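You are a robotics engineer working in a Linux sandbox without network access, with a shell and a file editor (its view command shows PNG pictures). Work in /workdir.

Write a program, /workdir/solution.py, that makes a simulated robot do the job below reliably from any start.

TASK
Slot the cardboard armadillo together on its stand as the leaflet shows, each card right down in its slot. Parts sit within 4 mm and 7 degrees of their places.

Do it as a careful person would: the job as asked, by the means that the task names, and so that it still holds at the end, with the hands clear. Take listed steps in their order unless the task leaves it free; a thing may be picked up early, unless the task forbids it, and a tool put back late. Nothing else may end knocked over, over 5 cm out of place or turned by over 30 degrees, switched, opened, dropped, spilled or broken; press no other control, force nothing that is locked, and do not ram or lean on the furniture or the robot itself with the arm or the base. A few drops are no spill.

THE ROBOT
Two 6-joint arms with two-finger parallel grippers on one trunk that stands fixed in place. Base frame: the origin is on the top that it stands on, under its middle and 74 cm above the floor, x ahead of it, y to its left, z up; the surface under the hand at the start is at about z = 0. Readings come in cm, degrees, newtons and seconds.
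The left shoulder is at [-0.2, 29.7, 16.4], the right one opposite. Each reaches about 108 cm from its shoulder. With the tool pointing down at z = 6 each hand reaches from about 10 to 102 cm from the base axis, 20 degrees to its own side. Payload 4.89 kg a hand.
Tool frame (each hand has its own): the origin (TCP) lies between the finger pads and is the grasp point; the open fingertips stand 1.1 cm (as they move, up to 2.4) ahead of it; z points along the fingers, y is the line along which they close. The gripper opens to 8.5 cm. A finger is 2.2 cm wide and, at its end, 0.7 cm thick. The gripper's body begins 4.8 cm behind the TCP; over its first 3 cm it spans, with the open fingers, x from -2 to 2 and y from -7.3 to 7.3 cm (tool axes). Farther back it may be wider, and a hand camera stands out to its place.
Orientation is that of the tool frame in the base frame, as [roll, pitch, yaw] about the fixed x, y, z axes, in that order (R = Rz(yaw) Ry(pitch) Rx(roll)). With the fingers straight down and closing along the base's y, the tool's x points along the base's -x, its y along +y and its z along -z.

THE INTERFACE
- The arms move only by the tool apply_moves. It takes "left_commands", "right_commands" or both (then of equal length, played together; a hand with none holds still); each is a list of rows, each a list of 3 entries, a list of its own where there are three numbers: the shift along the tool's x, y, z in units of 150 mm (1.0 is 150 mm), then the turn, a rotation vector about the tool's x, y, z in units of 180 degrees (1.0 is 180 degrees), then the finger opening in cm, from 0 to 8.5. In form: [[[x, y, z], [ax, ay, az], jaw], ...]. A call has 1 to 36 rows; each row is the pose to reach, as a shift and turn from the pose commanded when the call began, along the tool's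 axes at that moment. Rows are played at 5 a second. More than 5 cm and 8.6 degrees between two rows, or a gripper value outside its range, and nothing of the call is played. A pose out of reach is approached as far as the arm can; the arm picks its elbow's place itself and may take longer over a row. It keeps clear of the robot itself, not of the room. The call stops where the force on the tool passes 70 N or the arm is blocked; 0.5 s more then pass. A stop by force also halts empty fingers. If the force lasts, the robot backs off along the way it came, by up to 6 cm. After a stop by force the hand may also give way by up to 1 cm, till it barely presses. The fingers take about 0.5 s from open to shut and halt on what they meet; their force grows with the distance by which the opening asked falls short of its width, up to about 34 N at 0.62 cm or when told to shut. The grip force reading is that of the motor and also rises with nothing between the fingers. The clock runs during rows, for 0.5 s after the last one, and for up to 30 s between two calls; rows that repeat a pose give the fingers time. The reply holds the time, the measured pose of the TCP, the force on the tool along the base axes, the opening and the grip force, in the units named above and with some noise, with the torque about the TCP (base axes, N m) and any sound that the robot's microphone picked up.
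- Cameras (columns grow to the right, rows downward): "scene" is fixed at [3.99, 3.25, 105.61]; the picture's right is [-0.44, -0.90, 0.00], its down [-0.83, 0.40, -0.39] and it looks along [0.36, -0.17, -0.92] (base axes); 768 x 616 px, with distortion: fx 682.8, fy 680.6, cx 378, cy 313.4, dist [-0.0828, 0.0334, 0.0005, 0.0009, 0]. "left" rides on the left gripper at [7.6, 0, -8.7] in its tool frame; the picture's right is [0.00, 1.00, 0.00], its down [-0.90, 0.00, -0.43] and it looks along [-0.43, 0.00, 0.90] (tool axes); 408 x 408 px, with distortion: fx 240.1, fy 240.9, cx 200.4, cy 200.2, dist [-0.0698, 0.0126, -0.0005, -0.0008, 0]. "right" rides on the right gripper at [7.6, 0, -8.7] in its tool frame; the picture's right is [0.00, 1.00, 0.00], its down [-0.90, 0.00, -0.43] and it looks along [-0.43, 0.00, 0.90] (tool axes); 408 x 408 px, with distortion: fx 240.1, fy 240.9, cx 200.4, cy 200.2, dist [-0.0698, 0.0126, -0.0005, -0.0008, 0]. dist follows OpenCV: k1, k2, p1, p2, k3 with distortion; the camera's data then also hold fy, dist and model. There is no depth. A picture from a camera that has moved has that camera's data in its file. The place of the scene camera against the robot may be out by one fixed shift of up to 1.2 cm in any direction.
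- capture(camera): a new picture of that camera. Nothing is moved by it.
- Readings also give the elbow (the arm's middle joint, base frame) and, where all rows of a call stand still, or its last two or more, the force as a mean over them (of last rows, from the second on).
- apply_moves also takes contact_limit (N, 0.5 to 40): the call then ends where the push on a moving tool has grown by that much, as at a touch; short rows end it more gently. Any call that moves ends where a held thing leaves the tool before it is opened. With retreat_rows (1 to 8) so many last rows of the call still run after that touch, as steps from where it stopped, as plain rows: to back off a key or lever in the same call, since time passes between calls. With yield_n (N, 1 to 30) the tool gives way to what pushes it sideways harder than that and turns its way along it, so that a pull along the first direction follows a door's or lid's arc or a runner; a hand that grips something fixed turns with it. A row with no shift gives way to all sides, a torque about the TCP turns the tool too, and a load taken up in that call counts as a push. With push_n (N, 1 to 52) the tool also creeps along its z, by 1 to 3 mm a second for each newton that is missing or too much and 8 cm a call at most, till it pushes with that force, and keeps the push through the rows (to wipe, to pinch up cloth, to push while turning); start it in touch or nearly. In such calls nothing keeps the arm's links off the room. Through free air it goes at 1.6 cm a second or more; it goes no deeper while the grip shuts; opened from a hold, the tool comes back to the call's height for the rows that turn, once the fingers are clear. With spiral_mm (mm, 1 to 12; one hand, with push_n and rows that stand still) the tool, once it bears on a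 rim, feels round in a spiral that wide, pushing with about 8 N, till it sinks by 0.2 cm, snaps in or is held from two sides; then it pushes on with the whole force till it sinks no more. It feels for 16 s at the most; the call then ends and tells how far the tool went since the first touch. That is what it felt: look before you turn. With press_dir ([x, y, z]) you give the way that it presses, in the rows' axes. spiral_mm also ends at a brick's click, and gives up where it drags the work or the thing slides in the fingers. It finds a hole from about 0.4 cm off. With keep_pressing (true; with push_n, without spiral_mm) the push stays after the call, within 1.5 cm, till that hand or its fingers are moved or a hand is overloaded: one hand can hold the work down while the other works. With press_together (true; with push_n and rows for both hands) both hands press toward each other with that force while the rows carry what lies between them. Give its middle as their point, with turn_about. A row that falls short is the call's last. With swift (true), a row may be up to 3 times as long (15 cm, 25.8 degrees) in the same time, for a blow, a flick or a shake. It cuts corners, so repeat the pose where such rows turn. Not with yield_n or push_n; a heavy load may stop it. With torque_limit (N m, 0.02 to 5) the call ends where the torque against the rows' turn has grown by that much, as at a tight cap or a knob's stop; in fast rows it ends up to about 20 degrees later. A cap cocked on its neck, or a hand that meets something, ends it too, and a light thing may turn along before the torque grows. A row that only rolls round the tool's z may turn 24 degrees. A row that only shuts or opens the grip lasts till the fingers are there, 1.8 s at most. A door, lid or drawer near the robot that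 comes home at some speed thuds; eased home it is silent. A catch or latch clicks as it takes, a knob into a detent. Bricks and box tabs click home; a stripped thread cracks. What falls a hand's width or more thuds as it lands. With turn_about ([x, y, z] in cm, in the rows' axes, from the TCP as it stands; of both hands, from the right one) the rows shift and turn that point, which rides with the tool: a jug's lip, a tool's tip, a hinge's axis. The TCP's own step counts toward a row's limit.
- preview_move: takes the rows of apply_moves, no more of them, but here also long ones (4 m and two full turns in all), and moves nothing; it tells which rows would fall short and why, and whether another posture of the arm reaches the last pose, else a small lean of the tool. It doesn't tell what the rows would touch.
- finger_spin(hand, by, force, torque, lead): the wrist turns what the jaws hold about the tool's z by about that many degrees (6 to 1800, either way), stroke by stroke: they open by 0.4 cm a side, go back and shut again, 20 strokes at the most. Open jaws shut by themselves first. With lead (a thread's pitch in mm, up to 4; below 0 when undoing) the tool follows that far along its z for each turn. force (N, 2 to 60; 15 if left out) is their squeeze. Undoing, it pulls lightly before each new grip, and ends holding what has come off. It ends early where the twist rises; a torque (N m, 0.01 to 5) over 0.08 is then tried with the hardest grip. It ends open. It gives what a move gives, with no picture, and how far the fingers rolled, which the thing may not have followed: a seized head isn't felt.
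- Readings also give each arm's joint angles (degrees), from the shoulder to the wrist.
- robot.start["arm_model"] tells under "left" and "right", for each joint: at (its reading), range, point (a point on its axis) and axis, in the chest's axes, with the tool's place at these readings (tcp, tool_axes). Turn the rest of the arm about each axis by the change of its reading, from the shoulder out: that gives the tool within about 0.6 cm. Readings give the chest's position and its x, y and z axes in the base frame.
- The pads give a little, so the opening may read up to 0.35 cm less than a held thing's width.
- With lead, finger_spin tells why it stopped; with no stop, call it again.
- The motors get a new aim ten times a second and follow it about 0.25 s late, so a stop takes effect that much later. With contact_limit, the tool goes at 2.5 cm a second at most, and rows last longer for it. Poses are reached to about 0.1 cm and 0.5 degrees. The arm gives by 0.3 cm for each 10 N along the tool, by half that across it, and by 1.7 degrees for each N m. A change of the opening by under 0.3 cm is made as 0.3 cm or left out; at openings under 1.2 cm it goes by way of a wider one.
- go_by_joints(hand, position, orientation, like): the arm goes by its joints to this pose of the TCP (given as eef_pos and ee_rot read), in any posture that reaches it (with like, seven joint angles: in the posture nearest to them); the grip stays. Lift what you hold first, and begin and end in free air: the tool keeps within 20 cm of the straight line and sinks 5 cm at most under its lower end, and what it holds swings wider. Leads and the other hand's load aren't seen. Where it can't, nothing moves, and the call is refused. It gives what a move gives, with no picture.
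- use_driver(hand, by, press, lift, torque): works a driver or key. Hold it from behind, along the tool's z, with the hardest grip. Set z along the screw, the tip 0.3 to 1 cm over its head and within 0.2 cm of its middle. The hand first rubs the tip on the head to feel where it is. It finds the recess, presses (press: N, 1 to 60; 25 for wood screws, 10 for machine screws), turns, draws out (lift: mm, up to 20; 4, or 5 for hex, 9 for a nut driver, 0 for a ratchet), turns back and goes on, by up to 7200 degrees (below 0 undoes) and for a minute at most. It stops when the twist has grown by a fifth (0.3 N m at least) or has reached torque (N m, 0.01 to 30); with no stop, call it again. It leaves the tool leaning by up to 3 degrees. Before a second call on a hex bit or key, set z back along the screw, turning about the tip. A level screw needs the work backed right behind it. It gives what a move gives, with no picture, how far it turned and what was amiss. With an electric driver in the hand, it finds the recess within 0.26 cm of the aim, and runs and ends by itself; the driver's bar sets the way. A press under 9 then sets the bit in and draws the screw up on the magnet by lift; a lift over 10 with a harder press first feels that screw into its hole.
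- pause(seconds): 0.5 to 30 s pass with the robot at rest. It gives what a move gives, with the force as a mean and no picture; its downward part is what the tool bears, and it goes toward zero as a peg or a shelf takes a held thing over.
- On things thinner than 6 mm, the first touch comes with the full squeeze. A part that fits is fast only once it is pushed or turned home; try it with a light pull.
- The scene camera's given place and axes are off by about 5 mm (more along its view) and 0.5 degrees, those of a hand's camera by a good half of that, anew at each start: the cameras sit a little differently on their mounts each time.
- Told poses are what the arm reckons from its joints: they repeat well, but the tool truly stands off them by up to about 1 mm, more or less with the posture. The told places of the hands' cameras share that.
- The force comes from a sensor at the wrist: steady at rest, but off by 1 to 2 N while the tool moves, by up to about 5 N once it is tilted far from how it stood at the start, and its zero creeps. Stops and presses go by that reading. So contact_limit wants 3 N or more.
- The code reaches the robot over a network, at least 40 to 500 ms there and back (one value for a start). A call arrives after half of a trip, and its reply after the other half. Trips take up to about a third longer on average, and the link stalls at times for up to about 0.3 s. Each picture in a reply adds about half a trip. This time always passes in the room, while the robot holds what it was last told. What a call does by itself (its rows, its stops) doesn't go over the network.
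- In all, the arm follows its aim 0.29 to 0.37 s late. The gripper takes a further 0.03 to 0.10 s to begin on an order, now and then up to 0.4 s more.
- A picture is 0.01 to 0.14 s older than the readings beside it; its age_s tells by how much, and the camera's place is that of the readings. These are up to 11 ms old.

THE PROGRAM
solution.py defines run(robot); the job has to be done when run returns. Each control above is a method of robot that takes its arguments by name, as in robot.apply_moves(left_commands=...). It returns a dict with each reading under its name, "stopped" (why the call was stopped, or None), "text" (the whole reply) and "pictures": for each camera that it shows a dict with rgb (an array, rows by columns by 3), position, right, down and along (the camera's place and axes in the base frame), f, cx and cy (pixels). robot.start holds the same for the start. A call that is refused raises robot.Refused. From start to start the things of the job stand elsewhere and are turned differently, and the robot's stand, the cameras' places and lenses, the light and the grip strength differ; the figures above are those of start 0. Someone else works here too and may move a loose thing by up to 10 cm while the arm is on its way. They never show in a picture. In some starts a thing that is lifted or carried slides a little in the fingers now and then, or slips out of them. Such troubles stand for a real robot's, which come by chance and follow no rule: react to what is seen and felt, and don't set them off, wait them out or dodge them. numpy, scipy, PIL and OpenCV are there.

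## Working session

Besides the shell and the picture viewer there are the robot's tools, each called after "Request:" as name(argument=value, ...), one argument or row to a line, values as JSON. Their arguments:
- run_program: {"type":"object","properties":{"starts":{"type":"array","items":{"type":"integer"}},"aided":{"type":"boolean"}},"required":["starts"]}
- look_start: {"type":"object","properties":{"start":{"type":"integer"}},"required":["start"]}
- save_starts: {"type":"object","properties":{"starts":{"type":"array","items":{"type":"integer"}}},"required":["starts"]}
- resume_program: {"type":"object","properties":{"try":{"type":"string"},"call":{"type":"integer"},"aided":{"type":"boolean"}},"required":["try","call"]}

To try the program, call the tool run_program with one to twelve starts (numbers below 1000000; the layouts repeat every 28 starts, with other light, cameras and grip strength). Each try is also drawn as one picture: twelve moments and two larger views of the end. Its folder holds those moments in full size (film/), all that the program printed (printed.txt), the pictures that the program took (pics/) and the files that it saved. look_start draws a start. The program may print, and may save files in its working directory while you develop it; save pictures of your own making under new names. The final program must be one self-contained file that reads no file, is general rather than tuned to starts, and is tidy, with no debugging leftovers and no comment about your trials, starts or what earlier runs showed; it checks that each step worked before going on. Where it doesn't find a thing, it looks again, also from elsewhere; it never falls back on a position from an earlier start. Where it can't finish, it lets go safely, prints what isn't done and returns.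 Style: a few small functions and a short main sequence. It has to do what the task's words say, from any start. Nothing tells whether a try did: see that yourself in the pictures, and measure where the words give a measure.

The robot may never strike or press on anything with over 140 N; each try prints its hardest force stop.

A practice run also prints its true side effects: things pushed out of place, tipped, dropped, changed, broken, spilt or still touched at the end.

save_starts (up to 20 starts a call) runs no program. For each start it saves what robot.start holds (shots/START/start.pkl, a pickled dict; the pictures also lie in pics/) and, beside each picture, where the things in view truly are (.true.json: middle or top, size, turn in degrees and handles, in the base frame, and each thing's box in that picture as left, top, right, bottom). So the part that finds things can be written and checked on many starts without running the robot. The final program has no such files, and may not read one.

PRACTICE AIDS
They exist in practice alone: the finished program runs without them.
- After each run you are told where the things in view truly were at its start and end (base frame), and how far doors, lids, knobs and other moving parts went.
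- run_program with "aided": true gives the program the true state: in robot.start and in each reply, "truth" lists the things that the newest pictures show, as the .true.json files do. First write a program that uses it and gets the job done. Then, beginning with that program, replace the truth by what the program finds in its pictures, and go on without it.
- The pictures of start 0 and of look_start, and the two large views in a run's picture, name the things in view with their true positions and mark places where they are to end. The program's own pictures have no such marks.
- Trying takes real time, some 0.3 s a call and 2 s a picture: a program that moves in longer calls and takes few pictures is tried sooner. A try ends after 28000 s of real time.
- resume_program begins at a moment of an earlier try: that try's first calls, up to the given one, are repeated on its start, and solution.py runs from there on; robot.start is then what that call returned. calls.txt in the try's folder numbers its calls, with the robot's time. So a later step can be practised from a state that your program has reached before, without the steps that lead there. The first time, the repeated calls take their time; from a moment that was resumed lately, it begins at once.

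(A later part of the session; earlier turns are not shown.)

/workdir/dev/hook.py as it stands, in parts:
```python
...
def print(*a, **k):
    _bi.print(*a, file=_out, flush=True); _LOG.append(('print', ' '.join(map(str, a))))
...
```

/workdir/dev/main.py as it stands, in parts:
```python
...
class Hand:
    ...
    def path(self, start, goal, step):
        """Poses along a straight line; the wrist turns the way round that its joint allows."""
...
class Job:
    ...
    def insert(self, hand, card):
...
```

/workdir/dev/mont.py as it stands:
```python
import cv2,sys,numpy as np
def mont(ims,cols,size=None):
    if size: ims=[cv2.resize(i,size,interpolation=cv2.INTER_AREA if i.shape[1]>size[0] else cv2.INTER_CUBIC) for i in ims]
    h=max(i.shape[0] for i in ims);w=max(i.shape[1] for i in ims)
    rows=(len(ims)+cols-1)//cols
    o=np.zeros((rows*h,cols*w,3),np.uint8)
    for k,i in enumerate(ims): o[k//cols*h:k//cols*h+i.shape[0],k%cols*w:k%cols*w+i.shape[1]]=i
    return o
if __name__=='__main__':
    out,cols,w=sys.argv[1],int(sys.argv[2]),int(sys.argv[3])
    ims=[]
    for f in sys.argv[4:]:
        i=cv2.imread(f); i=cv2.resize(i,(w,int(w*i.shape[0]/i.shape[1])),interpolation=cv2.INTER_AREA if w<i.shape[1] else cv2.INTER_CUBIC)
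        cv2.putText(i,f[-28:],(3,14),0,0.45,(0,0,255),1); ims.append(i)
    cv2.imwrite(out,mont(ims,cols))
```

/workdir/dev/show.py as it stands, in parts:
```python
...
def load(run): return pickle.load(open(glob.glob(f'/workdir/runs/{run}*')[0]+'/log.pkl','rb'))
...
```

```bash
cd /workdir; cat dev/hook.py; echo ------; cat dev/drop.py; echo -----; cat dev/drep.py; echo ----; cat dev/slides.py; ls runs | tail -30
```

```text
# ======== development hook (not part of the solution)
import pickle as _pk, traceback as _tb, builtins as _bi, sys as _sys
_LOG = []
_out = open('out.txt', 'w')
def print(*a, **k):
    _bi.print(*a, file=_out, flush=True); _LOG.append(('print', ' '.join(map(str, a))))
class _Tap:
    def __init__(s, r): s._r = r; s.start = r.start; s.Refused = r.Refused; _LOG.append(('start', r.start))
    def __getattr__(s, n):
        f = getattr(s._r, n)
        def g(**k):
            r = f(**k); fr = _sys._getframe(1); st = []
            while fr and len(st) < 9: st.append(fr.f_code.co_name); fr = fr.f_back
            _LOG.append(('call', n, k, r, st))
            if r.get('stopped') and 'contact_limit' not in k and 'push_n' not in k: print('   STOP', r['stopped'][:200])
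            if n == 'apply_moves':
                extra = [l for l in r['text'].split('\n') if any(w in l for w in ('sound', 'reach', 'heard', 'left the', 'slip'))]
                if extra: print('   NOTE', [x for x in st if x not in('play','<genexpr>','move')][0], extra[0][:220])
            return r
        return g
def _wrap(name):
    f = globals()[name]
    def g(views, shape, pose, *a, **k):
        r = f(views, shape, pose, *a, **k)
        for view in views: _LOG.append(('fit', name, _sys._getframe(1).f_code.co_name, view.pic, view.pose, (shape.points, shape.normals, shape.rims, shape.half), pose, r))
        return r
    globals()[name] = g
_wrap('refine')
_run = run
def run(robot):
    try: _run(_Tap(robot))
    except Exception: print(_tb.format_exc()[-1500:]); _bi.print('CRASH')
    finally: _pk.dump(_LOG, open('log.pkl', 'wb'))
------


# ======== development: drops made on purpose, to practise the recovery
_DROP = dict(left=None, job=None, rng=None)
_play = Hand.play
def _dropping_play(self, poses, **limits):
    D = _DROP
    if self.held is not None and self.jaw == 0 and D['left'] is not None and not limits and not any(_sys._getframe(k).f_code.co_name in ('go_home','lay_down','set_down') for k in range(1,5)):
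        if D['left'] < len(poses):
            k = D['left']; D['left'] = None
            rows = self.rows(poses[:k + 2])
            for r in rows[self.name + '_commands'][k:]: r[2] = 1.6
            self.robot.apply_moves(**rows)
            Hand.reading = self.robot.apply_moves(**{self.name + '_commands': [[[0, 0, 0], [0, 0, 0], 0]] * 4})
            f = _sys._getframe(1); st = []
            while f: st.append(f.f_code.co_name); f = f.f_back
            print('DROP', [x for x in st if x in ('pick', 'inspect', 'find', 'insert', 'retrieve', 'regrip', 'fit')][0], self.pose[:3, 3].round(1))
            return _play(self, [self.pose])
        D['left'] -= len(poses)
    return _play(self, poses, **limits)
Hand.play = _dropping_play
_fit = Job.fit
def _dropping_fit(self, card):
    D = _DROP
    if D['rng'] is None: D['rng'] = np.random.default_rng(SEED + int(abs(Hand.reading['left_eef_pos'][0] + self.places['stand'][0, 3] + self.places['stand'][1, 3]) * 10) // 10)
    first = card.shape in (LEG, BODY)
    D['left'] = int(D['rng'].integers(0, 42)) if D['rng'].random() < (P_FIRST if first else P_REST) else None
    _fit(self, card)
Job.fit = _dropping_fit
_lf = locate_fallen
def _nm(s): return ([k for k, v in globals().items() if v is s] + [k for k, v in BASES.items() if v is s])[0]
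def locate_fallen(views, shape, spot, things, rest):
    r = _lf(views, shape, spot, things, rest)
    _LOG.append(('fallen', _nm(shape), [(v.pic, v.pose) for v in views], spot, [(_nm(s), p) for s, p in things], rest, r, Hand.reading.get('truth')))
    return r
-----
"""report of drops in a batch"""
import sys; sys.path.insert(0,'/workdir/dev')
from show import *
import re
for d in sorted(glob.glob(f'/workdir/runs/{sys.argv[1]}*'),key=lambda d:int(d.split('start')[1])):
    if len(sys.argv)>2 and d.split('start')[1] not in sys.argv[2:]: continue
    print('==',d[14:],end='')
    n=0; prev=None
    for e in pickle.load(open(d+'/log.pkl','rb')):
        if e[0]=='call':
            n+=1
            m=re.search(r'[^.\n]*leant on[^\n]*',e[3].get('text',''))
            if m: print(' <lean@%d %s>'%(n,m[0][-22:]),end='')
        if e[0]!='print': continue
        l=e[1]
        m=re.match(r'(.*) (left|right) lean (-?\d+)',l)
        if m and not any(x[0]=='print' for x in []) : pass
        if m: print('\n',''.join(w[0] for w in m[1].split()).upper()+m[2][0],'@%d'%n,end='')
        elif l.startswith('DROP'): print(' D:'+l.split()[1][:4],end='')
        elif l.startswith('  fallen'):
            v=[float(x) for x in re.findall(r'-?\d+\.?\d*',l)]; print(' F%.2f(%.0f,%.0f,%.1f t%d)'%tuple(v[:5]),end='')
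        elif l.startswith(('  plans','  touch')): print(' '+l.split()[0][0]+l.split()[1],end='')
        elif l.startswith('  pinched'): print(' P%s/%s'%tuple(l.split()[1:3]),end='')
        elif l.startswith('  held'):
            v=[float(x) for x in re.findall(r'-?\d+\.\d*',l)]
            if v[0]<0.65 or abs(v[1])>0.5 or abs(v[2])>0.5 or abs(v[3])>4: print(' H%s'%','.join(map(str,v)),end='')
        elif l.startswith('  press'): print(' ok' if abs(float(l.split()[1]))<0.3 else ' proud'+l.split()[1],end='')
        elif l.startswith('  seat'):
            z=float(re.search(r'\[(.*?)\]',l)[1].split()[2])
            if abs(z)>0.3: print(' B%.1f'%z,end='')
        elif l.startswith('  spiral'): print(' S',end='')
        elif l.startswith(('  locate','  body','cal','   STOP')) or 'slipped' in l or 'left the tool' in l: pass
        elif l.startswith('   NOTE'): print(' <reach@%d>'%n if 'reach' in l else '',end='')
        else: print(' <'+(l.split(': ',1)[-1] if len(l)<200 else l)[-(34 if len(l)<200 else 200):]+'>',end='')
    print()
----
"""in-hand pose of carried cards from the truth; things that jump"""
import sys; sys.path.insert(0,'/workdir/dev')
from show import *
def tool(r,h): return frame(r[h+'_eef_pos'],Rot.from_euler('xyz',r[h+'_ee_rot'],degrees=True).as_rotvec(degrees=True))
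for d in sorted(glob.glob(f'/workdir/runs/{sys.argv[1]}*')):
    L=pickle.load(open(d+'/log.pkl','rb')); ref={}; n=0; last={}; out=[]
    for e in L:
        if e[0]!='call': continue
        n+=1; r=e[3]
        if e[1]!='apply_moves' or 'truth' not in r: continue
        for t in r['truth']:
            if t['name'] in('slotted stand','band board','body board','armadillo leaflet') :
                c=np.array(t['centre'][:2]+[t['yaw']/5]); 
                if t['name'] in last and norm(c-last[t['name']])>0.5: out.append('%d %s MOVED %s %s'%(n,t['name'],c-last[t['name']],[x for x in e[4] if x not in('play','<genexpr>','move')][:2]))
                last[t['name']]=c
        for h in('left','right'):
            if r[h+'_grasp_force']<10 or r[h+'_gripper_width']>0.9: ref.pop(h,None); continue
            T=tool(r,h); C=[(place(inv(T),np.array(t['centre'])),t) for t in r['truth'] if 'size' in t and min(t['size'])==0.5]
            C=[c for c in C if abs(c[0][1])<0.4 and abs(c[0][0])<5 and -1<c[0][2]<9]
            if r[h+'_gripper_width']<0.3 and h in ref: out.append('%d %s LOST %s'%(n,ref.pop(h)[1],[x for x in e[4] if x not in('play','<genexpr>','move')][:2])); continue
            if not C or r[h+'_gripper_width']<0.3: continue
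            p,t=C[0]
            if h in ref and ref[h][1]==t['name'] and norm(p-ref[h][0])>0.22: out.append('%d %s SLID %s t=%.0f %s'%(n,t['name'],p-ref[h][0],r['time'],[x for x in e[4] if x not in('play','<genexpr>','move')][:2]))
            ref[h]=p,t['name']
    print(d[14:],*out,sep='\n   ')
018_start19
018_start2
018_start21
018_start3
018_start4
018_start7
019_start16
020_start5
021_start12
021_start16
021_start22
021_start4
021_start5
021_start8
022_start10
022_start14
022_start21
022_start24
022_start6
022_start9
023_start11
023_start15
023_start17
023_start20
023_start23
023_start25
023_start27
023_start9
024_start11
025_start11
```

Request:
run_program(
  starts=[6,10,14,18,21,26],
  aided=true,
)

```text
start 6: the program ran to its end; ended at 1160 s after 549 calls; force stops 0; side effects: none; picture: runs/026_start6/film.png
truly, at the start (base frame, cm): slotted stand middle [29.6, -6.1, 1.2], turned -59.0 degrees; leg card middle [39.0, 20.0, 4.0], turned -90.0 degrees; leg card middle [39.0, 14.5, 4.0], turned -90.0 degrees; small gold band middle [40.9, -26.0, 3.7], turned -92.0 degrees; small silver band middle [26.7, -30.3, 4.4], turned -92.0 degrees; large gold band middle [40.5, -35.6, 4.8], turned -92.0 degrees; large silver band middle [26.5, -35.1, 5.0], turned -92.0 degrees; large gold band middle [26.4, -39.9, 4.8], turned -92.0 degrees; small silver band middle [26.9, -25.5, 4.4], turned -92.0 degrees; small gold band middle [40.7, -30.8, 3.7], turned -92.0 degrees; ear card middle [27.0, 20.0, 3.9], turned -90.0 degrees; black tail ring middle [27.0, 14.5, 2.9], turned -90.0 degrees; long body card middle [32.9, 26.0, 4.3], turned -180.0 degrees; armadillo leaflet middle [60.9, -2.7, 13.3], turned -88.0 degrees; band board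 middle [33.6, -33.0, 1.0], turned -92.0 degrees; body board middle [33.0, 20.0, 1.0], turned -90.0 degrees
truly, at the end (base frame, cm): slotted stand middle [29.8, -5.9, 1.2], turned -60.0 degrees; leg card middle [27.9, -2.5, 4.4], turned -60.0 degrees; leg card middle [31.8, -9.3, 4.4], turned 120.0 degrees; small gold band middle [26.0, 0.9, 8.7], turned 120.0 degrees; small silver band middle [32.4, -10.3, 9.1], turned -60.0 degrees; large gold band middle [31.2, -8.2, 9.3], turned -60.0 degrees; large silver band middle [29.9, -5.9, 9.3], turned -60.0 degrees; large gold band middle [28.6, -3.6, 9.3], turned -60.0 degrees; small silver band middle [27.3, -1.4, 9.1], turned 119.0 degrees; small gold band middle [59.4, -28.1, 0.3], turned -61.0 degrees; ear card middle [27.0, 20.1, 3.9], turned -90.0 degrees; black tail ring middle [27.0, 14.6, 2.9], turned -90.0 degrees; long body card middle [29.8, -5.8, 8.3], turned 120.0 degrees; red painting t-shirt middle [31.9, 53.7, 3.2], its own corners (two of the hem, then the upper outer ends) [[31.4, 61.6, 0.1], [32.4, 54.4, 0.1], [22.1, 48.8, 0.1], [39.6, 59.2, 0.1]], the middle of its top edge [29.7, 45.4, 0.5], 21% lying open; band board middle [33.6, -33.0, 1.0], turned -92.0 degrees; yellow duster middle [24.2, -67.8, 1.5], its own corners [[33.6, -74.1, 0.1], [30.9, -59.0, 2.0], [14.4, -63.0, 0.1], [21.9, -78.4, 0.1]], 30% lying open

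start 10: the program ran to its end; ended at 1123 s after 474 calls; force stops 0; side effects: none; picture: runs/026_start10/film.png
truly, at the start (base frame, cm): slotted stand middle [38.3, -17.9, 1.2], turned 37.0 degrees; leg card middle [44.0, 15.0, 4.0], turned -90.0 degrees; leg card middle [44.0, 9.5, 4.0], turned -90.0 degrees; small gold band middle [45.8, -33.2, 3.7], turned -88.0 degrees; small silver band middle [31.9, -38.4, 4.4], turned -88.0 degrees; large gold band middle [46.0, -42.8, 4.8], turned -88.0 degrees; large silver band middle [32.1, -43.2, 5.0], turned -88.0 degrees; large gold band middle [32.2, -48.0, 4.8], turned -88.0 degrees; small silver band middle [31.8, -33.6, 4.4], turned -88.0 degrees; small gold band middle [45.9, -38.0, 3.7], turned -88.0 degrees; ear card middle [32.0, 15.0, 3.9], turned -90.0 degrees; black tail ring middle [32.0, 9.5, 2.9], turned -90.0 degrees; long body card middle [37.9, 21.0, 4.3], turned -180.0 degrees; armadillo leaflet middle [66.7, -7.1, 13.3], turned -90.0 degrees; body board middle [38.0, 15.0, 1.0], turned -90.0 degrees; band board middle [39.0, -40.6, 1.0], turned -88.0 degrees
truly, at the end (base frame, cm): slotted stand middle [38.2, -17.9, 1.2], turned 37.0 degrees; leg card middle [35.0, -20.2, 4.4], turned -144.0 degrees; small gold band middle [44.4, -13.2, 8.7], turned -143.0 degrees; small silver band middle [34.0, -20.9, 9.1], turned -142.0 degrees; large gold band middle [40.2, -16.3, 9.3], turned 36.0 degrees; large silver band middle [38.1, -17.9, 9.3], turned -141.0 degrees; large gold band middle [36.0, -19.4, 9.3], turned -144.0 degrees; small silver band middle [42.3, -14.8, 9.1], turned -144.0 degrees; small gold band middle [31.8, -22.5, 8.7], turned -141.0 degrees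; ear card middle [46.6, -11.7, 9.1], turned -141.0 degrees; black tail ring middle [29.6, -24.1, 7.5], turned -144.0 degrees; long body card middle [38.0, -17.9, 8.3], turned -144.0 degrees; band board middle [39.0, -40.5, 1.0], turned -89.0 degrees; yellow duster middle [29.2, -72.8, 1.5], its own corners [[38.6, -79.1, 0.1], [35.9, -64.0, 2.0], [19.4, -68.0, 0.1], [26.9, -83.4, 0.1]], 30% lying open

start 14: the program ran to its end; ended at 1572 s after 599 calls; force stops 0; side effects: none; picture: runs/026_start14/film.png
truly, at the start (base frame, cm): slotted stand middle [34.6, -0.8, 1.2], turned 123.0 degrees; leg card middle [38.9, 23.4, 4.0], turned -93.0 degrees; leg card middle [38.6, 17.9, 4.0], turned -93.0 degrees; small gold band middle [39.3, -20.6, 3.7], turned -85.0 degrees; small silver band middle [25.7, -26.5, 4.4], turned -85.0 degrees; large gold band middle [40.1, -30.1, 4.8], turned -85.0 degrees; large silver band middle [26.1, -31.3, 5.0], turned -85.0 degrees; large gold band middle [26.5, -36.1, 4.8], turned -85.0 degrees; small silver band middle [25.3, -21.7, 4.4], turned -85.0 degrees; small gold band middle [39.7, -25.4, 3.7], turned -85.0 degrees; ear card middle [26.9, 24.0, 3.9], turned -93.0 degrees; black tail ring middle [26.6, 18.5, 2.9], turned -93.0 degrees; long body card middle [33.1, 29.7, 4.3], turned 177.0 degrees; armadillo leaflet middle [61.0, -2.0, 13.3], turned -90.0 degrees; body board middle [32.9, 23.7, 1.0], turned -93.0 degrees; band board middle [32.9, -28.3, 1.0], turned -85.0 degrees
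truly, at the end (base frame, cm): slotted stand middle [34.6, -0.7, 1.2], turned 123.0 degrees; leg card middle [32.5, 2.5, 4.4], turned -57.0 degrees; small gold band middle [30.4, 5.8, 8.7], turned -60.0 degrees; small silver band middle [37.4, -5.1, 9.1], turned -57.0 degrees; large gold band middle [36.0, -2.9, 9.3], turned 122.0 degrees; large silver band middle [34.6, -0.7, 9.3], turned -57.0 degrees; large gold band middle [33.2, 1.4, 9.3], turned -57.0 degrees; small silver band middle [31.8, 3.6, 9.1], turned -57.0 degrees; small gold band middle [38.9, -7.3, 8.7], turned 123.0 degrees; ear card middle [40.3, -9.6, 9.1], turned -57.0 degrees; black tail ring middle [28.9, 8.1, 7.5], turned -57.0 degrees; long body card middle [34.6, -0.7, 8.3], turned 123.0 degrees; red painting t-shirt middle [31.9, 58.7, 3.2], its own corners (two of the hem, then the upper outer ends) [[31.4, 66.6, 0.1], [32.4, 59.4, 0.1], [22.1, 53.8, 0.1], [39.6, 64.2, 0.1]], the middle of its top edge [29.7, 50.4, 0.5], 21% lying open; yellow duster middle [24.2, -62.8, 1.5], its own corners [[33.6, -69.1, 0.1], [30.9, -54.0, 2.0], [14.4, -58.0, 0.1], [21.9, -73.4, 0.1]], 30% lying open; band board middle [32.9, -28.3, 1.0], turned -85.0 degrees; body board middle [32.9, 23.8, 1.0], turned -93.0 degrees

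start 18: the program ran to its end; ended at 1344 s after 520 calls; force stops 0; side effects: none; picture: runs/026_start18/film.png
truly, at the start (base frame, cm): slotted stand middle [35.9, -4.6, 1.2], turned 124.0 degrees; leg card middle [43.9, 20.3, 4.0], turned -90.0 degrees; leg card middle [43.9, 14.8, 4.0], turned -90.0 degrees; small gold band middle [44.5, -28.8, 3.7], turned -90.0 degrees; small silver band middle [30.4, -33.5, 4.4], turned -90.0 degrees; large gold band middle [44.4, -38.4, 4.8], turned -90.0 degrees; large silver band middle [30.4, -38.3, 5.0], turned -90.0 degrees; large gold band middle [30.4, -43.1, 4.8], turned -90.0 degrees; small silver band middle [30.5, -28.7, 4.4], turned -90.0 degrees; small gold band middle [44.4, -33.6, 3.7], turned -90.0 degrees; ear card middle [31.9, 20.3, 3.9], turned -90.0 degrees; black tail ring middle [31.9, 14.8, 2.9], turned -90.0 degrees; long body card middle [37.8, 26.3, 4.3], turned 180.0 degrees; armadillo leaflet middle [65.6, -0.5, 13.3], turned -90.0 degrees; body board middle [37.9, 20.3, 1.0], turned -90.0 degrees; band board middle [37.4, -36.0, 1.0], turned -90.0 degrees
truly, at the end (base frame, cm): slotted stand middle [35.9, -4.6, 1.2], turned 124.0 degrees; leg card middle [33.7, -1.4, 4.4], turned -56.0 degrees; leg card middle [38.1, -7.8, 4.4], turned -55.0 degrees; small gold band middle [31.5, 1.8, 8.7], turned -55.0 degrees; small silver band middle [38.8, -8.9, 9.1], turned -54.0 degrees; large gold band middle [37.4, -6.8, 9.3], turned -56.0 degrees; large silver band middle [35.9, -4.7, 9.3], turned -56.0 degrees; large gold band middle [34.4, -2.5, 9.3], turned -55.0 degrees; small silver band middle [33.0, -0.4, 9.1], turned -55.0 degrees; small gold band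 middle [40.3, -11.1, 8.7], turned -55.0 degrees; ear card middle [41.9, -13.3, 9.1], turned 125.0 degrees; black tail ring middle [29.9, 4.0, 7.5], turned -55.0 degrees; long body card middle [35.8, -4.6, 8.3], turned 125.0 degrees; band board middle [37.4, -36.1, 1.0], turned -91.0 degrees; yellow duster middle [29.2, -67.8, 1.5], its own corners [[38.6, -74.1, 0.1], [35.9, -59.0, 2.0], [19.4, -63.0, 0.1], [26.9, -78.4, 0.1]], 30% lying open

start 21: the program ran to its end; ended at 903 s after 414 calls; force stops 0; side effects: none; picture: runs/026_start21/film.png
truly, at the start (base frame, cm): slotted stand middle [26.2, -8.8, 1.2], turned -81.0 degrees; leg card middle [32.9, 17.9, 4.0], turned -99.0 degrees; leg card middle [32.0, 12.4, 4.0], turned -99.0 degrees; small gold band middle [36.9, -26.4, 3.7], turned -92.0 degrees; small silver band middle [22.7, -30.6, 4.4], turned -92.0 degrees; large gold band middle [36.5, -36.0, 4.8], turned -92.0 degrees; large silver band middle [22.5, -35.4, 5.0], turned -92.0 degrees; large gold band middle [22.3, -40.2, 4.8], turned -92.0 degrees; small silver band middle [22.9, -25.8, 4.4], turned -92.0 degrees; small gold band middle [36.7, -31.2, 3.7], turned -92.0 degrees; ear card middle [21.1, 19.8, 3.9], turned -99.0 degrees; black tail ring middle [20.2, 14.4, 2.9], turned -99.0 degrees; long body card middle [27.9, 24.8, 4.3], turned 171.0 degrees; armadillo leaflet middle [56.0, -7.0, 13.3], turned -90.0 degrees; band board middle [29.6, -33.3, 1.0], turned -92.0 degrees; body board middle [27.0, 18.8, 1.0], turned -99.0 degrees
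truly, at the end (base frame, cm): slotted stand middle [26.3, -8.8, 1.2], turned -81.0 degrees; leg card middle [25.7, -4.9, 4.4], turned -81.0 degrees; leg card middle [26.9, -12.6, 4.4], turned -81.0 degrees; small gold band middle [25.0, -1.1, 8.7], turned -81.0 degrees; small silver band middle [27.2, -13.9, 9.1], turned -80.0 degrees; large gold band middle [26.7, -11.4, 9.3], turned -80.0 degrees; large silver band middle [26.3, -8.7, 9.3], turned -80.0 degrees; large gold band middle [25.8, -6.2, 9.3], turned -80.0 degrees; small silver band middle [25.4, -3.6, 9.1], turned -80.0 degrees; small gold band middle [27.6, -16.4, 8.7], turned -80.0 degrees; ear card middle [28.1, -19.1, 9.1], turned -81.0 degrees; black tail ring middle [24.5, 1.6, 7.5], turned -80.0 degrees; long body card middle [26.3, -8.7, 8.3], turned 100.0 degrees; red painting t-shirt middle [26.9, 53.7, 3.2], its own corners (two of the hem, then the upper outer ends) [[26.4, 61.6, 0.1], [27.4, 54.4, 0.1], [17.1, 48.8, 0.1], [34.6, 59.2, 0.1]], the middle of its top edge [24.7, 45.4, 0.5], 21% lying open; band board middle [29.6, -33.3, 1.0], turned -92.0 degrees; yellow duster middle [19.2, -67.8, 1.5], its own corners [[28.6, -74.1, 0.1], [25.9, -59.0, 2.0], [9.4, -63.0, 0.1], [16.9, -78.4, 0.1]], 30% lying open

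start 26: the program ran to its end; ended at 972 s after 432 calls; force stops 0; side effects: none; picture: runs/026_start26/film.png
truly, at the start (base frame, cm): slotted stand middle [31.2, -6.7, 1.2], turned -160.0 degrees; leg card middle [39.0, 25.0, 4.0], turned -90.0 degrees; leg card middle [39.0, 19.5, 4.0], turned -90.0 degrees; small gold band middle [39.4, -21.0, 3.7], turned -90.0 degrees; small silver band middle [25.4, -25.9, 4.4], turned -90.0 degrees; large gold band middle [39.4, -30.6, 4.8], turned -90.0 degrees; large silver band middle [25.4, -30.7, 5.0], turned -90.0 degrees; large gold band middle [25.4, -35.5, 4.8], turned -90.0 degrees; small silver band middle [25.4, -21.1, 4.4], turned -90.0 degrees; small gold band middle [39.4, -25.8, 3.7], turned -90.0 degrees; ear card middle [27.0, 25.0, 3.9], turned -90.0 degrees; black tail ring middle [27.0, 19.5, 2.9], turned -90.0 degrees; long body card middle [32.9, 31.0, 4.3], turned -180.0 degrees; armadillo leaflet middle [61.1, 4.0, 13.3], turned -89.0 degrees; body board middle [33.0, 25.0, 1.0], turned -90.0 degrees
truly, at the end (base frame, cm): slotted stand middle [31.2, -6.8, 1.2], turned -160.0 degrees; leg card middle [27.6, -8.2, 4.4], turned -160.0 degrees; leg card middle [34.8, -5.5, 4.4], turned -160.0 degrees; small gold band middle [38.6, -4.1, 8.7], turned 21.0 degrees; small silver band middle [26.3, -8.7, 9.1], turned 21.0 degrees; large gold band middle [33.6, -5.9, 9.3], turned 21.0 degrees; large silver band middle [31.3, -6.8, 9.3], turned 20.0 degrees; large gold band middle [28.8, -7.7, 9.3], turned 20.0 degrees; small silver band middle [36.1, -5.0, 9.1], turned -159.0 degrees; small gold band middle [23.9, -9.5, 8.7], turned 20.0 degrees; ear card middle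 [41.1, -3.2, 9.1], turned -159.0 degrees; black tail ring middle [21.4, -10.5, 7.5], turned 20.0 degrees; long body card middle [31.1, -6.9, 8.3], turned -160.0 degrees; red painting t-shirt middle [31.9, 58.7, 3.2], its own corners (two of the hem, then the upper outer ends) [[31.4, 66.6, 0.1], [32.4, 59.4, 0.1], [22.1, 53.8, 0.1], [39.6, 64.2, 0.1]], the middle of its top edge [29.7, 50.4, 0.5], 21% lying open; yellow duster middle [24.2, -62.8, 1.5], its own corners [[33.6, -69.1, 0.1], [30.9, -54.0, 2.0], [14.4, -58.0, 0.1], [21.9, -73.4, 0.1]], 30% lying open; band board middle [32.4, -28.5, 1.0], turned -90.0 degrees
```

```bash
cd /workdir; python3 dev/drep.py 026; python3 dev/slides.py 026 | head -80
```

```text
== 026_start6
 FLCl @47 F0.83(41,15,4.8 t81) p195:2lF F0.88(36,1,0.2 t0) p618:4rEH t-0.03 P5.8/5.8 ok
 SLCl @124 H0.86,-0.03,-2.89,0.1 <bad bite> <  lay [38.   2.9] -45> B1.2 S ok
 BCl @163 ok
 LSBr @189 ok
 FLGBr @215 ok
 SLGBr @241 ok
 FSSBl @268 D:insp F0.94(35,15,1.8 t15) p568:8rEH t0.18 P7.74/7.63 ok
 SSSBr @332 ok
 FSGBl @363 D:find F0.96(33,16,0.8 t0) p605:8rEH t0.16 P6.96/7.04 ok
 SSGBr @436 D:pick F0.31(39,-40,14.2 t87) F0.28(41,-33,17.1 t55) F0.20(9,-38,2.1 t59) <reach@475> F0.50(28,-61,1.4 t14) <reach@483> F0.52(28,-61,1.7 t17) <ll gold band, tail ring, ear card.>
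== 026_start10
 FLCl @47 ok
 SLCl @73 ok
 BCl @99 D:pick H0.74,0.23,-2.21,0.1 <bad bite> <  lay [31.9 -0.1] 0> ok
 LSBr @139 ok
 FLGBr @165 D:insp F0.90(42,-26,1.8 t17) p6:35lEH t-0.14 P7.9/8.08 ok
 SLGBr @221 ok <reach@244>
 FSSBl @248 ok
 SSSBr @279 D:find F0.77(38,-19,16.2 t74) p328:1rF ok <reach@337>
 FSGBl @340 ok
 SSGBr @371 ok
 TRr @402 H0.59,0.13,0.03,-0.8 ok
 ECl @433 D:pick H0.83,0.24,-2.2,0.2 <bad bite> <  lay [33.4 -0.1] 0> ok
== 026_start14
 FLCl @47 ok
 SLCl @73 B1.4 S ok
 BCl @100 ok
 LSBr @126 ok
 FLGBr @152 D:insp F0.94(35,-14,1.7 t26) F0.87(34,-14,1.7 t26) p56:27lEH t-0.51 P7.8/7.85 ok
 SLGBr @218 D:find F0.87(20,-2,0.2 t0) F0.96(20,-2,0.2 t0) p153:25lEH t-0.03 P7.83/7.88 ok
 FSSBl @289 D:find F0.97(47,12,1.1 t9) F0.98(47,12,1.1 t11) p708:10rEH t0.18 <it was not between the fingers> F0.98(47,11,0.8 t0) p571:12rEH t-0.05 F0.97(47,11,0.8 t0) p482:20rEH t-0.54 P7.32/7.4 ok
 SSSBr @402 ok
 FSGBl @433 ok
 SSGBr @464 D:find F0.91(47,11,0.8 t0) F1.00(47,11,0.7 t6) p579:6lEH t-0.15 P6.16/6.2 ok
 TRl @538 B0.8 ok
 ECr @572 ok
== 026_start18
 FLCl @47 D:pick F0.80(44,15,3.8 t90) p222:0lF ok
 SLCl @93 ok
 BCl @119 ok
 LSBr @145 ok
 FLGBr @171 B0.3 ok
 SLGBr @197 ok
 FSSBl @224 B4.0 B4.0 B4.0 B4.0 ok
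 SSSBr @263 ok
 FSGBl @294 D:pick F0.88(45,-29,3.0 t89) p220:0lF ok
 SSGBr @346 ok
 TRl @377 B0.8 ok
 ECr @411 D:find F0.53(34,-16,1.4 t30) p222:21lEH t-0.01 <it was not between the fingers> F0.76(34,-15,0.2 t0) p32:56rE t-0.03 P6.44/6.6 <  lay [22.  -9.8] 45> F0.90(23,-9,0.2 t0) p676:12lEH t-0.02 P3.84/4.0 ok
== 026_start21
 FLCl @47 ok
 SLCl @73 ok
 BCl @99 ok
 LSBr @126 ok
 FLGBr @152 ok
 SLGBr @179 ok
 FSSBl @207 ok
 SSSBr @239 ok
 FSGBl @270 D:pick F0.91(37,-26,3.0 t90) p196:0lF ok
 SSGBr @321 ok
 TRl @352 B0.8 ok
 ECr @387 ok
== 026_start26
 FLCl @47 ok
 SLCl @73 ok
 BCl @99 ok
 LSBr @125 ok
 FLGBr @151 ok
 SLGBr @178 ok
 FSSBl @205 ok
 SSSBr @236 ok
 FSGBl @267 D:find F0.79(21,8,0.2 t0) F0.91(21,8,0.2 t0) p1920:6rEH t-0.02 P6.95/7.03 ok
 SSGBr @342 ok
 TRr @374 ok
 ECl @405 ok
026_start10
026_start14
026_start18
   181 large gold band SLID [-0.09  0.05  0.32] t=438 ['_dropping_play', 'find']
   234 small silver band SLID [-0.05  0.08  0.2 ] t=573 ['_dropping_play', 'find']
026_start21
026_start26
026_start6
   52 leg card LOST ['_dropping_play', 'lift']
   75 leg card LOST ['_dropping_play', 'find']
   128 leg card SLID [0.1  0.02 2.98] t=277 ['_dropping_play', 'lift']
   221 large gold band SLID [-0.02  0.06  0.27] t=492 ['_dropping_play', 'inspect']
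```

```bash
cd /workdir; grep -n "fallen\|DROP\|Stopped" runs/026_start6/out.txt; echo; grep -h "fallen share" runs/02[1-6]*/out.txt | awk '{print $3, $NF}' | sort -n | head -40 | tr '\n' ';'; cat dev/fall.py dev/t_fall.py
```

```text
14:  fallen share 0.83 [41.12 15.06  4.79] tilt 81 score 0.49
20:  fallen share 0.88 [36.24  1.34  0.25] tilt 0 score 0.80
71:DROP inspect [38.1 21.  26.8]
73:  fallen share 0.94 [35.   14.67  1.78] tilt 15 score 0.68
93:DROP find [36.4 14.6 26.8]
95:  fallen share 0.96 [32.82 15.51  0.85] tilt 0 score 0.70
107:DROP pick [ 42.4 -30.9  20. ]
109:  fallen share 0.31 [ 39.04 -39.87  14.24] tilt 87 score 0.18
110:  fallen share 0.28 [ 40.84 -33.15  17.05] tilt 55 score 0.26
111:  fallen share 0.20 [  9.4  -37.56   2.1 ] tilt 59 score 0.22
113:  fallen share 0.50 [ 27.83 -61.07   1.45] tilt 14 score 0.22
115:  fallen share 0.52 [ 27.72 -61.1    1.7 ] tilt 17 score 0.32
116:Stopped: the second small gold band lies where it cannot be taken. Not fitted: second small gold band, tail ring, ear card.

0.19 0.11;0.20 0.22;0.22 0.12;0.23 0.13;0.24 0.11;0.25 0.10;0.27 0.17;0.28 0.26;0.28 14;0.29 0.15;0.30 0.19;0.31 0.18;0.31 56;0.33 0.17;0.34 52;0.35 21;0.36 28;0.37 28;0.37 31;0.37 71;0.37 86;0.38 53;0.38 8;0.38 87;0.39 0.21;0.39 24;0.39 58;0.39 8;0.39 90;0.41 0.15;0.41 31;0.41 61;0.42 23;0.42 23;0.42 28;0.42 30;0.43 51;0.43 58;0.44 13;0.44 57;"""fall.py RUN list | RUN idx... : pictures of fallen cards with the fit"""
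import sys; sys.path.insert(0,'/workdir/dev')
from show import *
import main as M
def cases(run): return [e for e in pickle.load(open(glob.glob(f'/workdir/runs/{run}')[0]+'/log.pkl','rb')) if e[0]=='fallen']
def views_of(e):
    vs=[]
    for pic,pose in e[2]:
        v=View(pic,np.eye(4)); v.pose=pose; vs.append(v)
    return vs
def tile(v,sh,pose,at,label,size=330,w=200):
    im=np.ascontiguousarray(v.pic['rgb'][...,::-1]); c=v.project(np.array(at,float)); k=size/w
    A=np.array([[k,0,size/2-k*c[0]],[0,k,size/2-k*c[1]]]); im=cv2.warpAffine(im,A,(size,size),flags=cv2.INTER_CUBIC)
    if pose is not None:
        for p in (v.project(place(pose,sh.outline(pose,v.pose[:3,3])))@A[:,:2].T+A[:,2])[::2]: cv2.circle(im,(int(p[0]*8),int(p[1]*8)),6,(0,0,255),-1,cv2.LINE_AA,3)
    cv2.putText(im,label,(3,14),0,0.5,(255,255,255),1); return im
if __name__=='__main__':
    ims=[]
    for a in sys.argv[1:]:
        run,idx=a.split(':'); C=cases(run)
        if idx=='list': print(run,' '.join('%d:%s'%(i,e[1][:1]+e[1].split('_')[-1][0]) for i,e in enumerate(C))); continue
        for i in idx.split(','):
            e=C[int(i)]; sh=getattr(M,e[1]); vs=views_of(e)
            at=place(e[6],sh.middle) if e[6] is not None else (*e[3][:2],1)
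            ims+=[tile(v,sh,e[6],at,a.split('start')[1]+' '+e[1]) for v in vs[:2]]
    if ims: cv2.imwrite('/workdir/view/a.png',mont(ims,4))
"""offline test of locate_fallen on logged cases: t_fall.py RUN:idx,... """
import sys; sys.path.insert(0,'/workdir/dev')
from fall import *
import time,io,contextlib
from multiprocessing import Pool
NAME={'LARGE_SILVER':'large silver','SMALL_SILVER':'small silver','LARGE_GOLD':'large gold','SMALL_GOLD':'small gold','TAIL':'tail','EARS':'ear','LEG':'leg','BODY':'body card'}
def things_of(e):
    T=[((BASES[n] if n in BASES else getattr(M,n)),p) for n,p in e[4] if p[2,3]>-5]
    if 'LEAFLET' not in [n for n,_ in e[4]]: T.append((LEAFLET,frame((e[8]-9.6,0,0),(0,28,0))))
    return T
def one(a):
    tag,e=a; cv2.setNumThreads(1); sh=getattr(M,e[1]); vs=views_of(e); t=time.time(); o=io.StringIO()
    with contextlib.redirect_stdout(o): p=locate_fallen(vs,sh,e[3],things_of(e),e[5] if isinstance(e[5],(list,tuple)) else [e[5]])
    T=[t for t in e[7] or [] if NAME[e[1]] in t['name']]
    at=place(p,sh.middle) if p is not None else np.array((*e[3][:2],1))
    T=sorted(T,key=lambda t:norm(t['centre']-at)) if p is not None else T
    err=min([norm(place(p,(sh.points.max(0)+sh.points.min(0))/2)-t['centre']) for t in T]+[99]) if p is not None else -1
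    return '%s %s %s err %.2f %s %.0fs'%(tag,e[1],o.getvalue().strip()[13:],err,[t['centre'] for t in T] if not 0<=err<0.4 else '',time.time()-t),err,[tile(v,sh,p,at,tag) for v in vs[:2]]
if __name__=='__main__':
    jobs=[]
    for a in sys.argv[1:]:
        run,idx=a.split(':'); C=cases(run); L=pickle.load(open(f'/workdir/runs/{run}/log.pkl','rb'))
        lx=[t['centre'][0] for c in L if c[0]=='call' for t in c[3].get('truth',[]) if 'leaflet' in t['name']][:1]
        jobs+=[('%s:%s'%(run.split('start')[1],i),C[int(i)]+tuple(lx)) for i in (idx.split(',') if idx!='all' else range(len(C)))]
    ims=[]
    for txt,err,t in Pool(2).map(one,jobs):
        print(txt)
        if not 0<=err<0.4: ims+=t
    if ims: cv2.imwrite('/workdir/view/a.png',mont(ims[:16],4))
```

View /workdir/runs/026_start6/film.png

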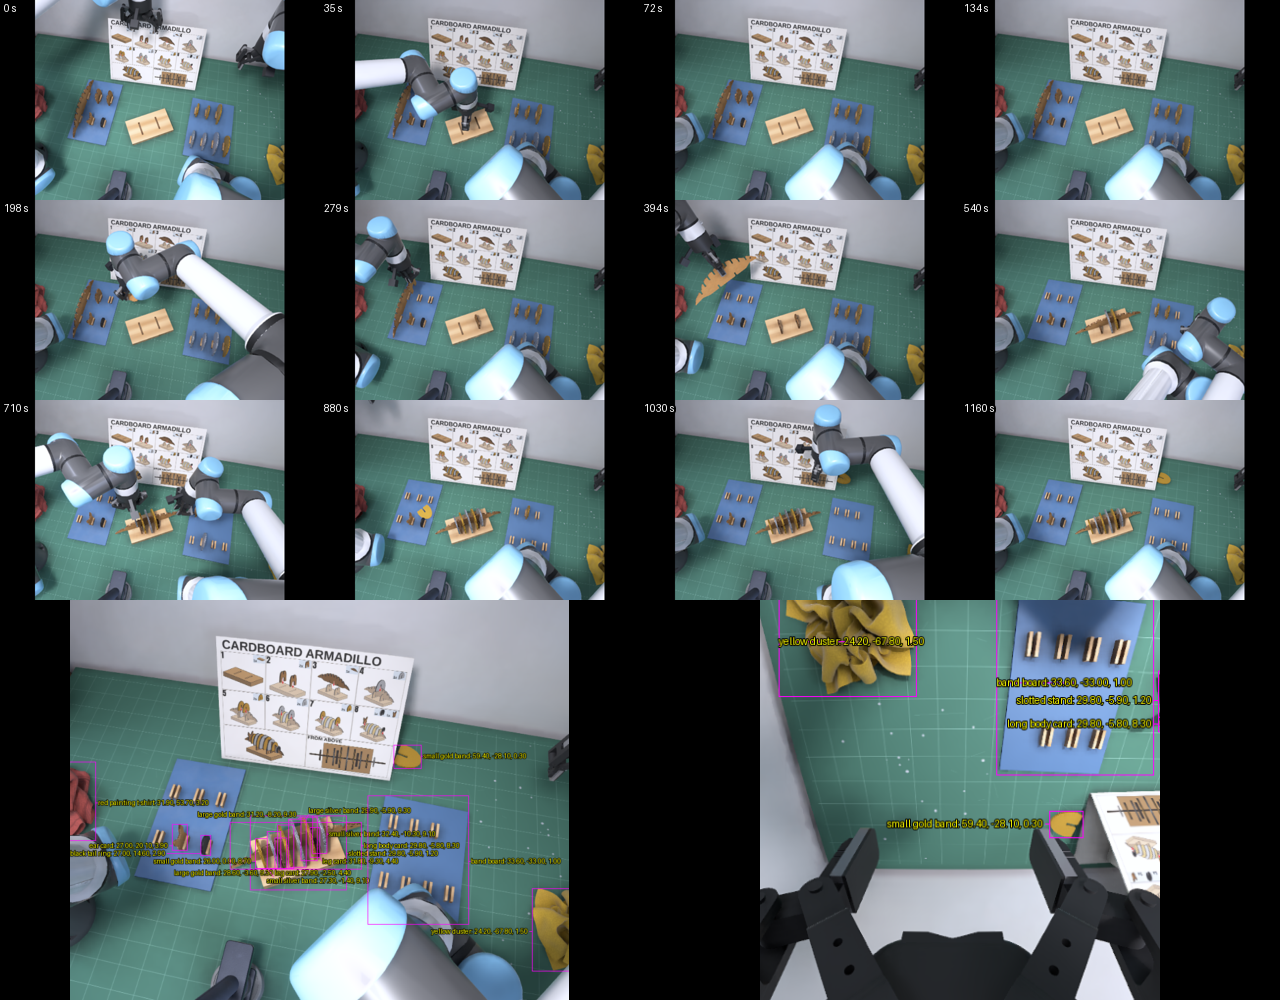

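```bash
cd /workdir; grep -h "fallen share.*score" runs/02[1-6]*/out.txt | awk '{print $3, $NF}' | sort -n | awk '$1>0.4 && $1<0.85' | tr '\n' ';'; echo; grep -n "fallen" runs/026_start18/out.txt; python3 - <<'E'
import pickle,glob
for d in sorted(glob.glob('/workdir/shots/*'),key=lambda d:int(d.split('/')[-1]))[:28]:
    import json
    for f in glob.glob(d+'/pics/*scene*.true.json'):
        T=json.load(open(f)); T=T if isinstance(T,list) else T.get('things',T)
        for t in T:
            if 'leaflet' in t['name']: print(d.split('/')[-1],t['centre'],t.get('size'),t.get('yaw'),end=' | ')
E
```

```text
0.41 0.15;0.46 0.26;0.50 0.22;0.52 0.32;0.53 0.41;0.58 0.37;0.62 0.47;0.69 0.62;0.76 0.23;0.76 0.62;0.77 0.40;0.78 0.88;0.79 0.68;0.80 0.46;0.81 0.34;0.81 0.37;0.81 0.46;0.81 0.68;0.82 0.88;0.82 0.88;0.83 0.39;0.83 0.49;0.84 0.35;0.84 0.41;0.84 0.41;0.84 0.87;
14:  fallen share 0.80 [44.15 14.68  3.82] tilt 90 score 0.46
78:  fallen share 0.88 [ 44.54 -28.99   3.03] tilt 89 score 0.48
106:  fallen share 0.53 [ 34.43 -15.86   1.36] tilt 30 score 0.41
110:  fallen share 0.76 [ 33.83 -15.48   0.25] tilt 0 score 0.62
115:  fallen share 0.90 [22.97 -8.9   0.25] tilt 0 score 0.83
0 [61.0, -2.0, 13.3] [42.0, 19.3, 26.5] -90.0 | 1 [66.2, -1.8, 13.3] [42.0, 19.3, 26.5] -90.0 | 2 [66.0, -7.0, 13.3] [42.0, 19.3, 26.5] -90.0 | 3 [66.0, -12.0, 13.3] [42.0, 19.3, 26.5] -90.0 | 4 [56.4, -8.3, 13.3] [42.0, 19.3, 26.5] -89.0 | 5 [66.0, 3.8, 13.3] [42.0, 19.3, 26.5] -89.0 | 6 [60.9, -2.7, 13.3] [42.0, 19.3, 26.5] -88.0 | 7 [60.2, 2.3, 13.3] [42.0, 19.3, 26.5] -91.0 | 8 [66.2, -7.7, 13.3] [42.0, 19.3, 26.5] -89.0 | 9 [66.0, 3.0, 13.3] [42.0, 19.3, 26.5] -90.0 | 10 [66.7, -7.1, 13.3] [42.0, 19.3, 26.5] -90.0 | 11 [61.4, -14.1, 13.3] [42.0, 19.3, 26.5] -90.0 | 12 [61.2, -2.6, 13.3] [42.0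, 19.3, 26.5] -91.0 | 13 [61.0, -2.0, 13.3] [42.0, 19.3, 26.5] -90.0 | 14 [61.0, -2.0, 13.3] [42.0, 19.3, 26.5] -90.0 | 15 [61.0, -12.0, 13.3] [42.0, 19.3, 26.5] -90.0 | 16 [55.1, -7.8, 13.3] [42.0, 19.3, 26.5] -91.0 | 17 [60.6, 5.7, 13.3] [42.0, 19.3, 26.5] -88.0 | 18 [65.6, -0.5, 13.3] [42.0, 19.3, 26.5] -90.0 | 19 [61.0, -2.0, 13.3] [42.0, 19.3, 26.5] -90.0 | 20 [61.0, 4.1, 13.3] [42.0, 19.3, 26.5] -90.0 | 21 [56.0, -7.0, 13.3] [42.0, 19.3, 26.5] -90.0 | 22 [66.4, 0.5, 13.3] [42.0, 19.3, 26.5] -89.0 | 23 [61.0, -2.0, 13.3] [42.0, 19.3, 26.5] -90.0 | 24 [56.0, -7.0, 13.3] [42.0, 19.3, 26.5] -90.0 | 25 [56.0, -7.0, 13.3] [42.0, 19.3, 26.5] -90.0 | 26 [61.1, 4.0, 13.3] [42.0, 19.3, 26.5] -89.0 | 27 [65.0, -7.7, 13.3] [42.0, 19.3, 26.5] -90.0 | 
```

```bash
cd /workdir; cat dev/show.py | head -40; python3 - <<'E'
import sys; sys.path.insert(0,'/workdir/dev')
from show import *
ims=[]
for d in sorted(glob.glob('/workdir/runs/026*')):
    L=pickle.load(open(d+'/log.pkl','rb'))
    c=[e for e in L if e[0]=='call' and e[1]=='capture' and e[4][1]=='survey'][0]
    ims.append(np.ascontiguousarray(c[3]['pictures']['left']['rgb'][...,::-1]))
cv2.imwrite('/workdir/view/a.png',mont(ims,3))
E
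```

```text
"""show.py RUN list | RUN idx... [-z zoom] : overlays of logged fits"""
import sys,pickle,glob,warnings
warnings.simplefilter('ignore')
sys.path.insert(0,'/workdir/dev')
from main import *
from mont import mont
np.set_printoptions(precision=2,suppress=True,linewidth=200)
def load(run): return pickle.load(open(glob.glob(f'/workdir/runs/{run}*')[0]+'/log.pkl','rb'))
def fits(L): return [e for e in L if e[0]=='fit']
def mkview(e):
    v=View(e[3],np.eye(4)); v.pose=e[4]; return v
def mkshape(e):
    s=copy.copy(STAND); s.points,s.normals,s.rims,s.half=e[5]; return s
def overlay(v,sh,poses,size=500,crop=True,label=''):
    im=np.ascontiguousarray(v.pic['rgb'][...,::-1])
    px=[v.project(place(p,sh.outline(p,v.pose[:3,3]))) for p in poses]
    lo,hi=px[-1].min(0)-20,px[-1].max(0)+20
    lo=np.clip(lo,0,407);hi=np.clip(hi,0,407); c=(lo+hi)/2; w=max((hi-lo).max(),60)
    if not crop: c=np.array([203.5,203.5]); w=408
    k=size/w; M=np.array([[k,0,size/2-k*c[0]],[0,k,size/2-k*c[1]]])
    im=cv2.warpAffine(im,M,(size,size),flags=cv2.INTER_CUBIC)
    for q,col in zip(px[::-1],((0,0,255),(255,255,0))):
        for p in q@M[:,:2].T+M[:,2]:
            if np.abs(p).max()<5000: cv2.circle(im,(int(p[0]*8),int(p[1]*8)),8 if col[2] else 4,col,-1,cv2.LINE_AA,3)
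    cv2.putText(im,label,(3,14),0,0.5,(255,255,255),1); return im
if __name__=='__main__':
    F=fits(load(sys.argv[1])); a=sys.argv[2:]
    if a[0]=='list':
        print(' '.join('%d:%s/%d=%.2f'%(i,e[2][:4],len(e[5][0]),e[7][1]) for i,e in enumerate(F)))
    else:
        crop='full' not in a; a=[int(x) for x in a if x!='full']
        ims=[overlay(mkview(F[i]),mkshape(F[i]),[F[i][6],F[i][7][0]],400 if len(a)>6 else 520,crop,'%d %s %.2f'%(i,F[i][2],F[i][7][1])) for i in a]
        cv2.imwrite('/workdir/view/a.png',mont(ims,4 if len(a)>6 else 3))
```

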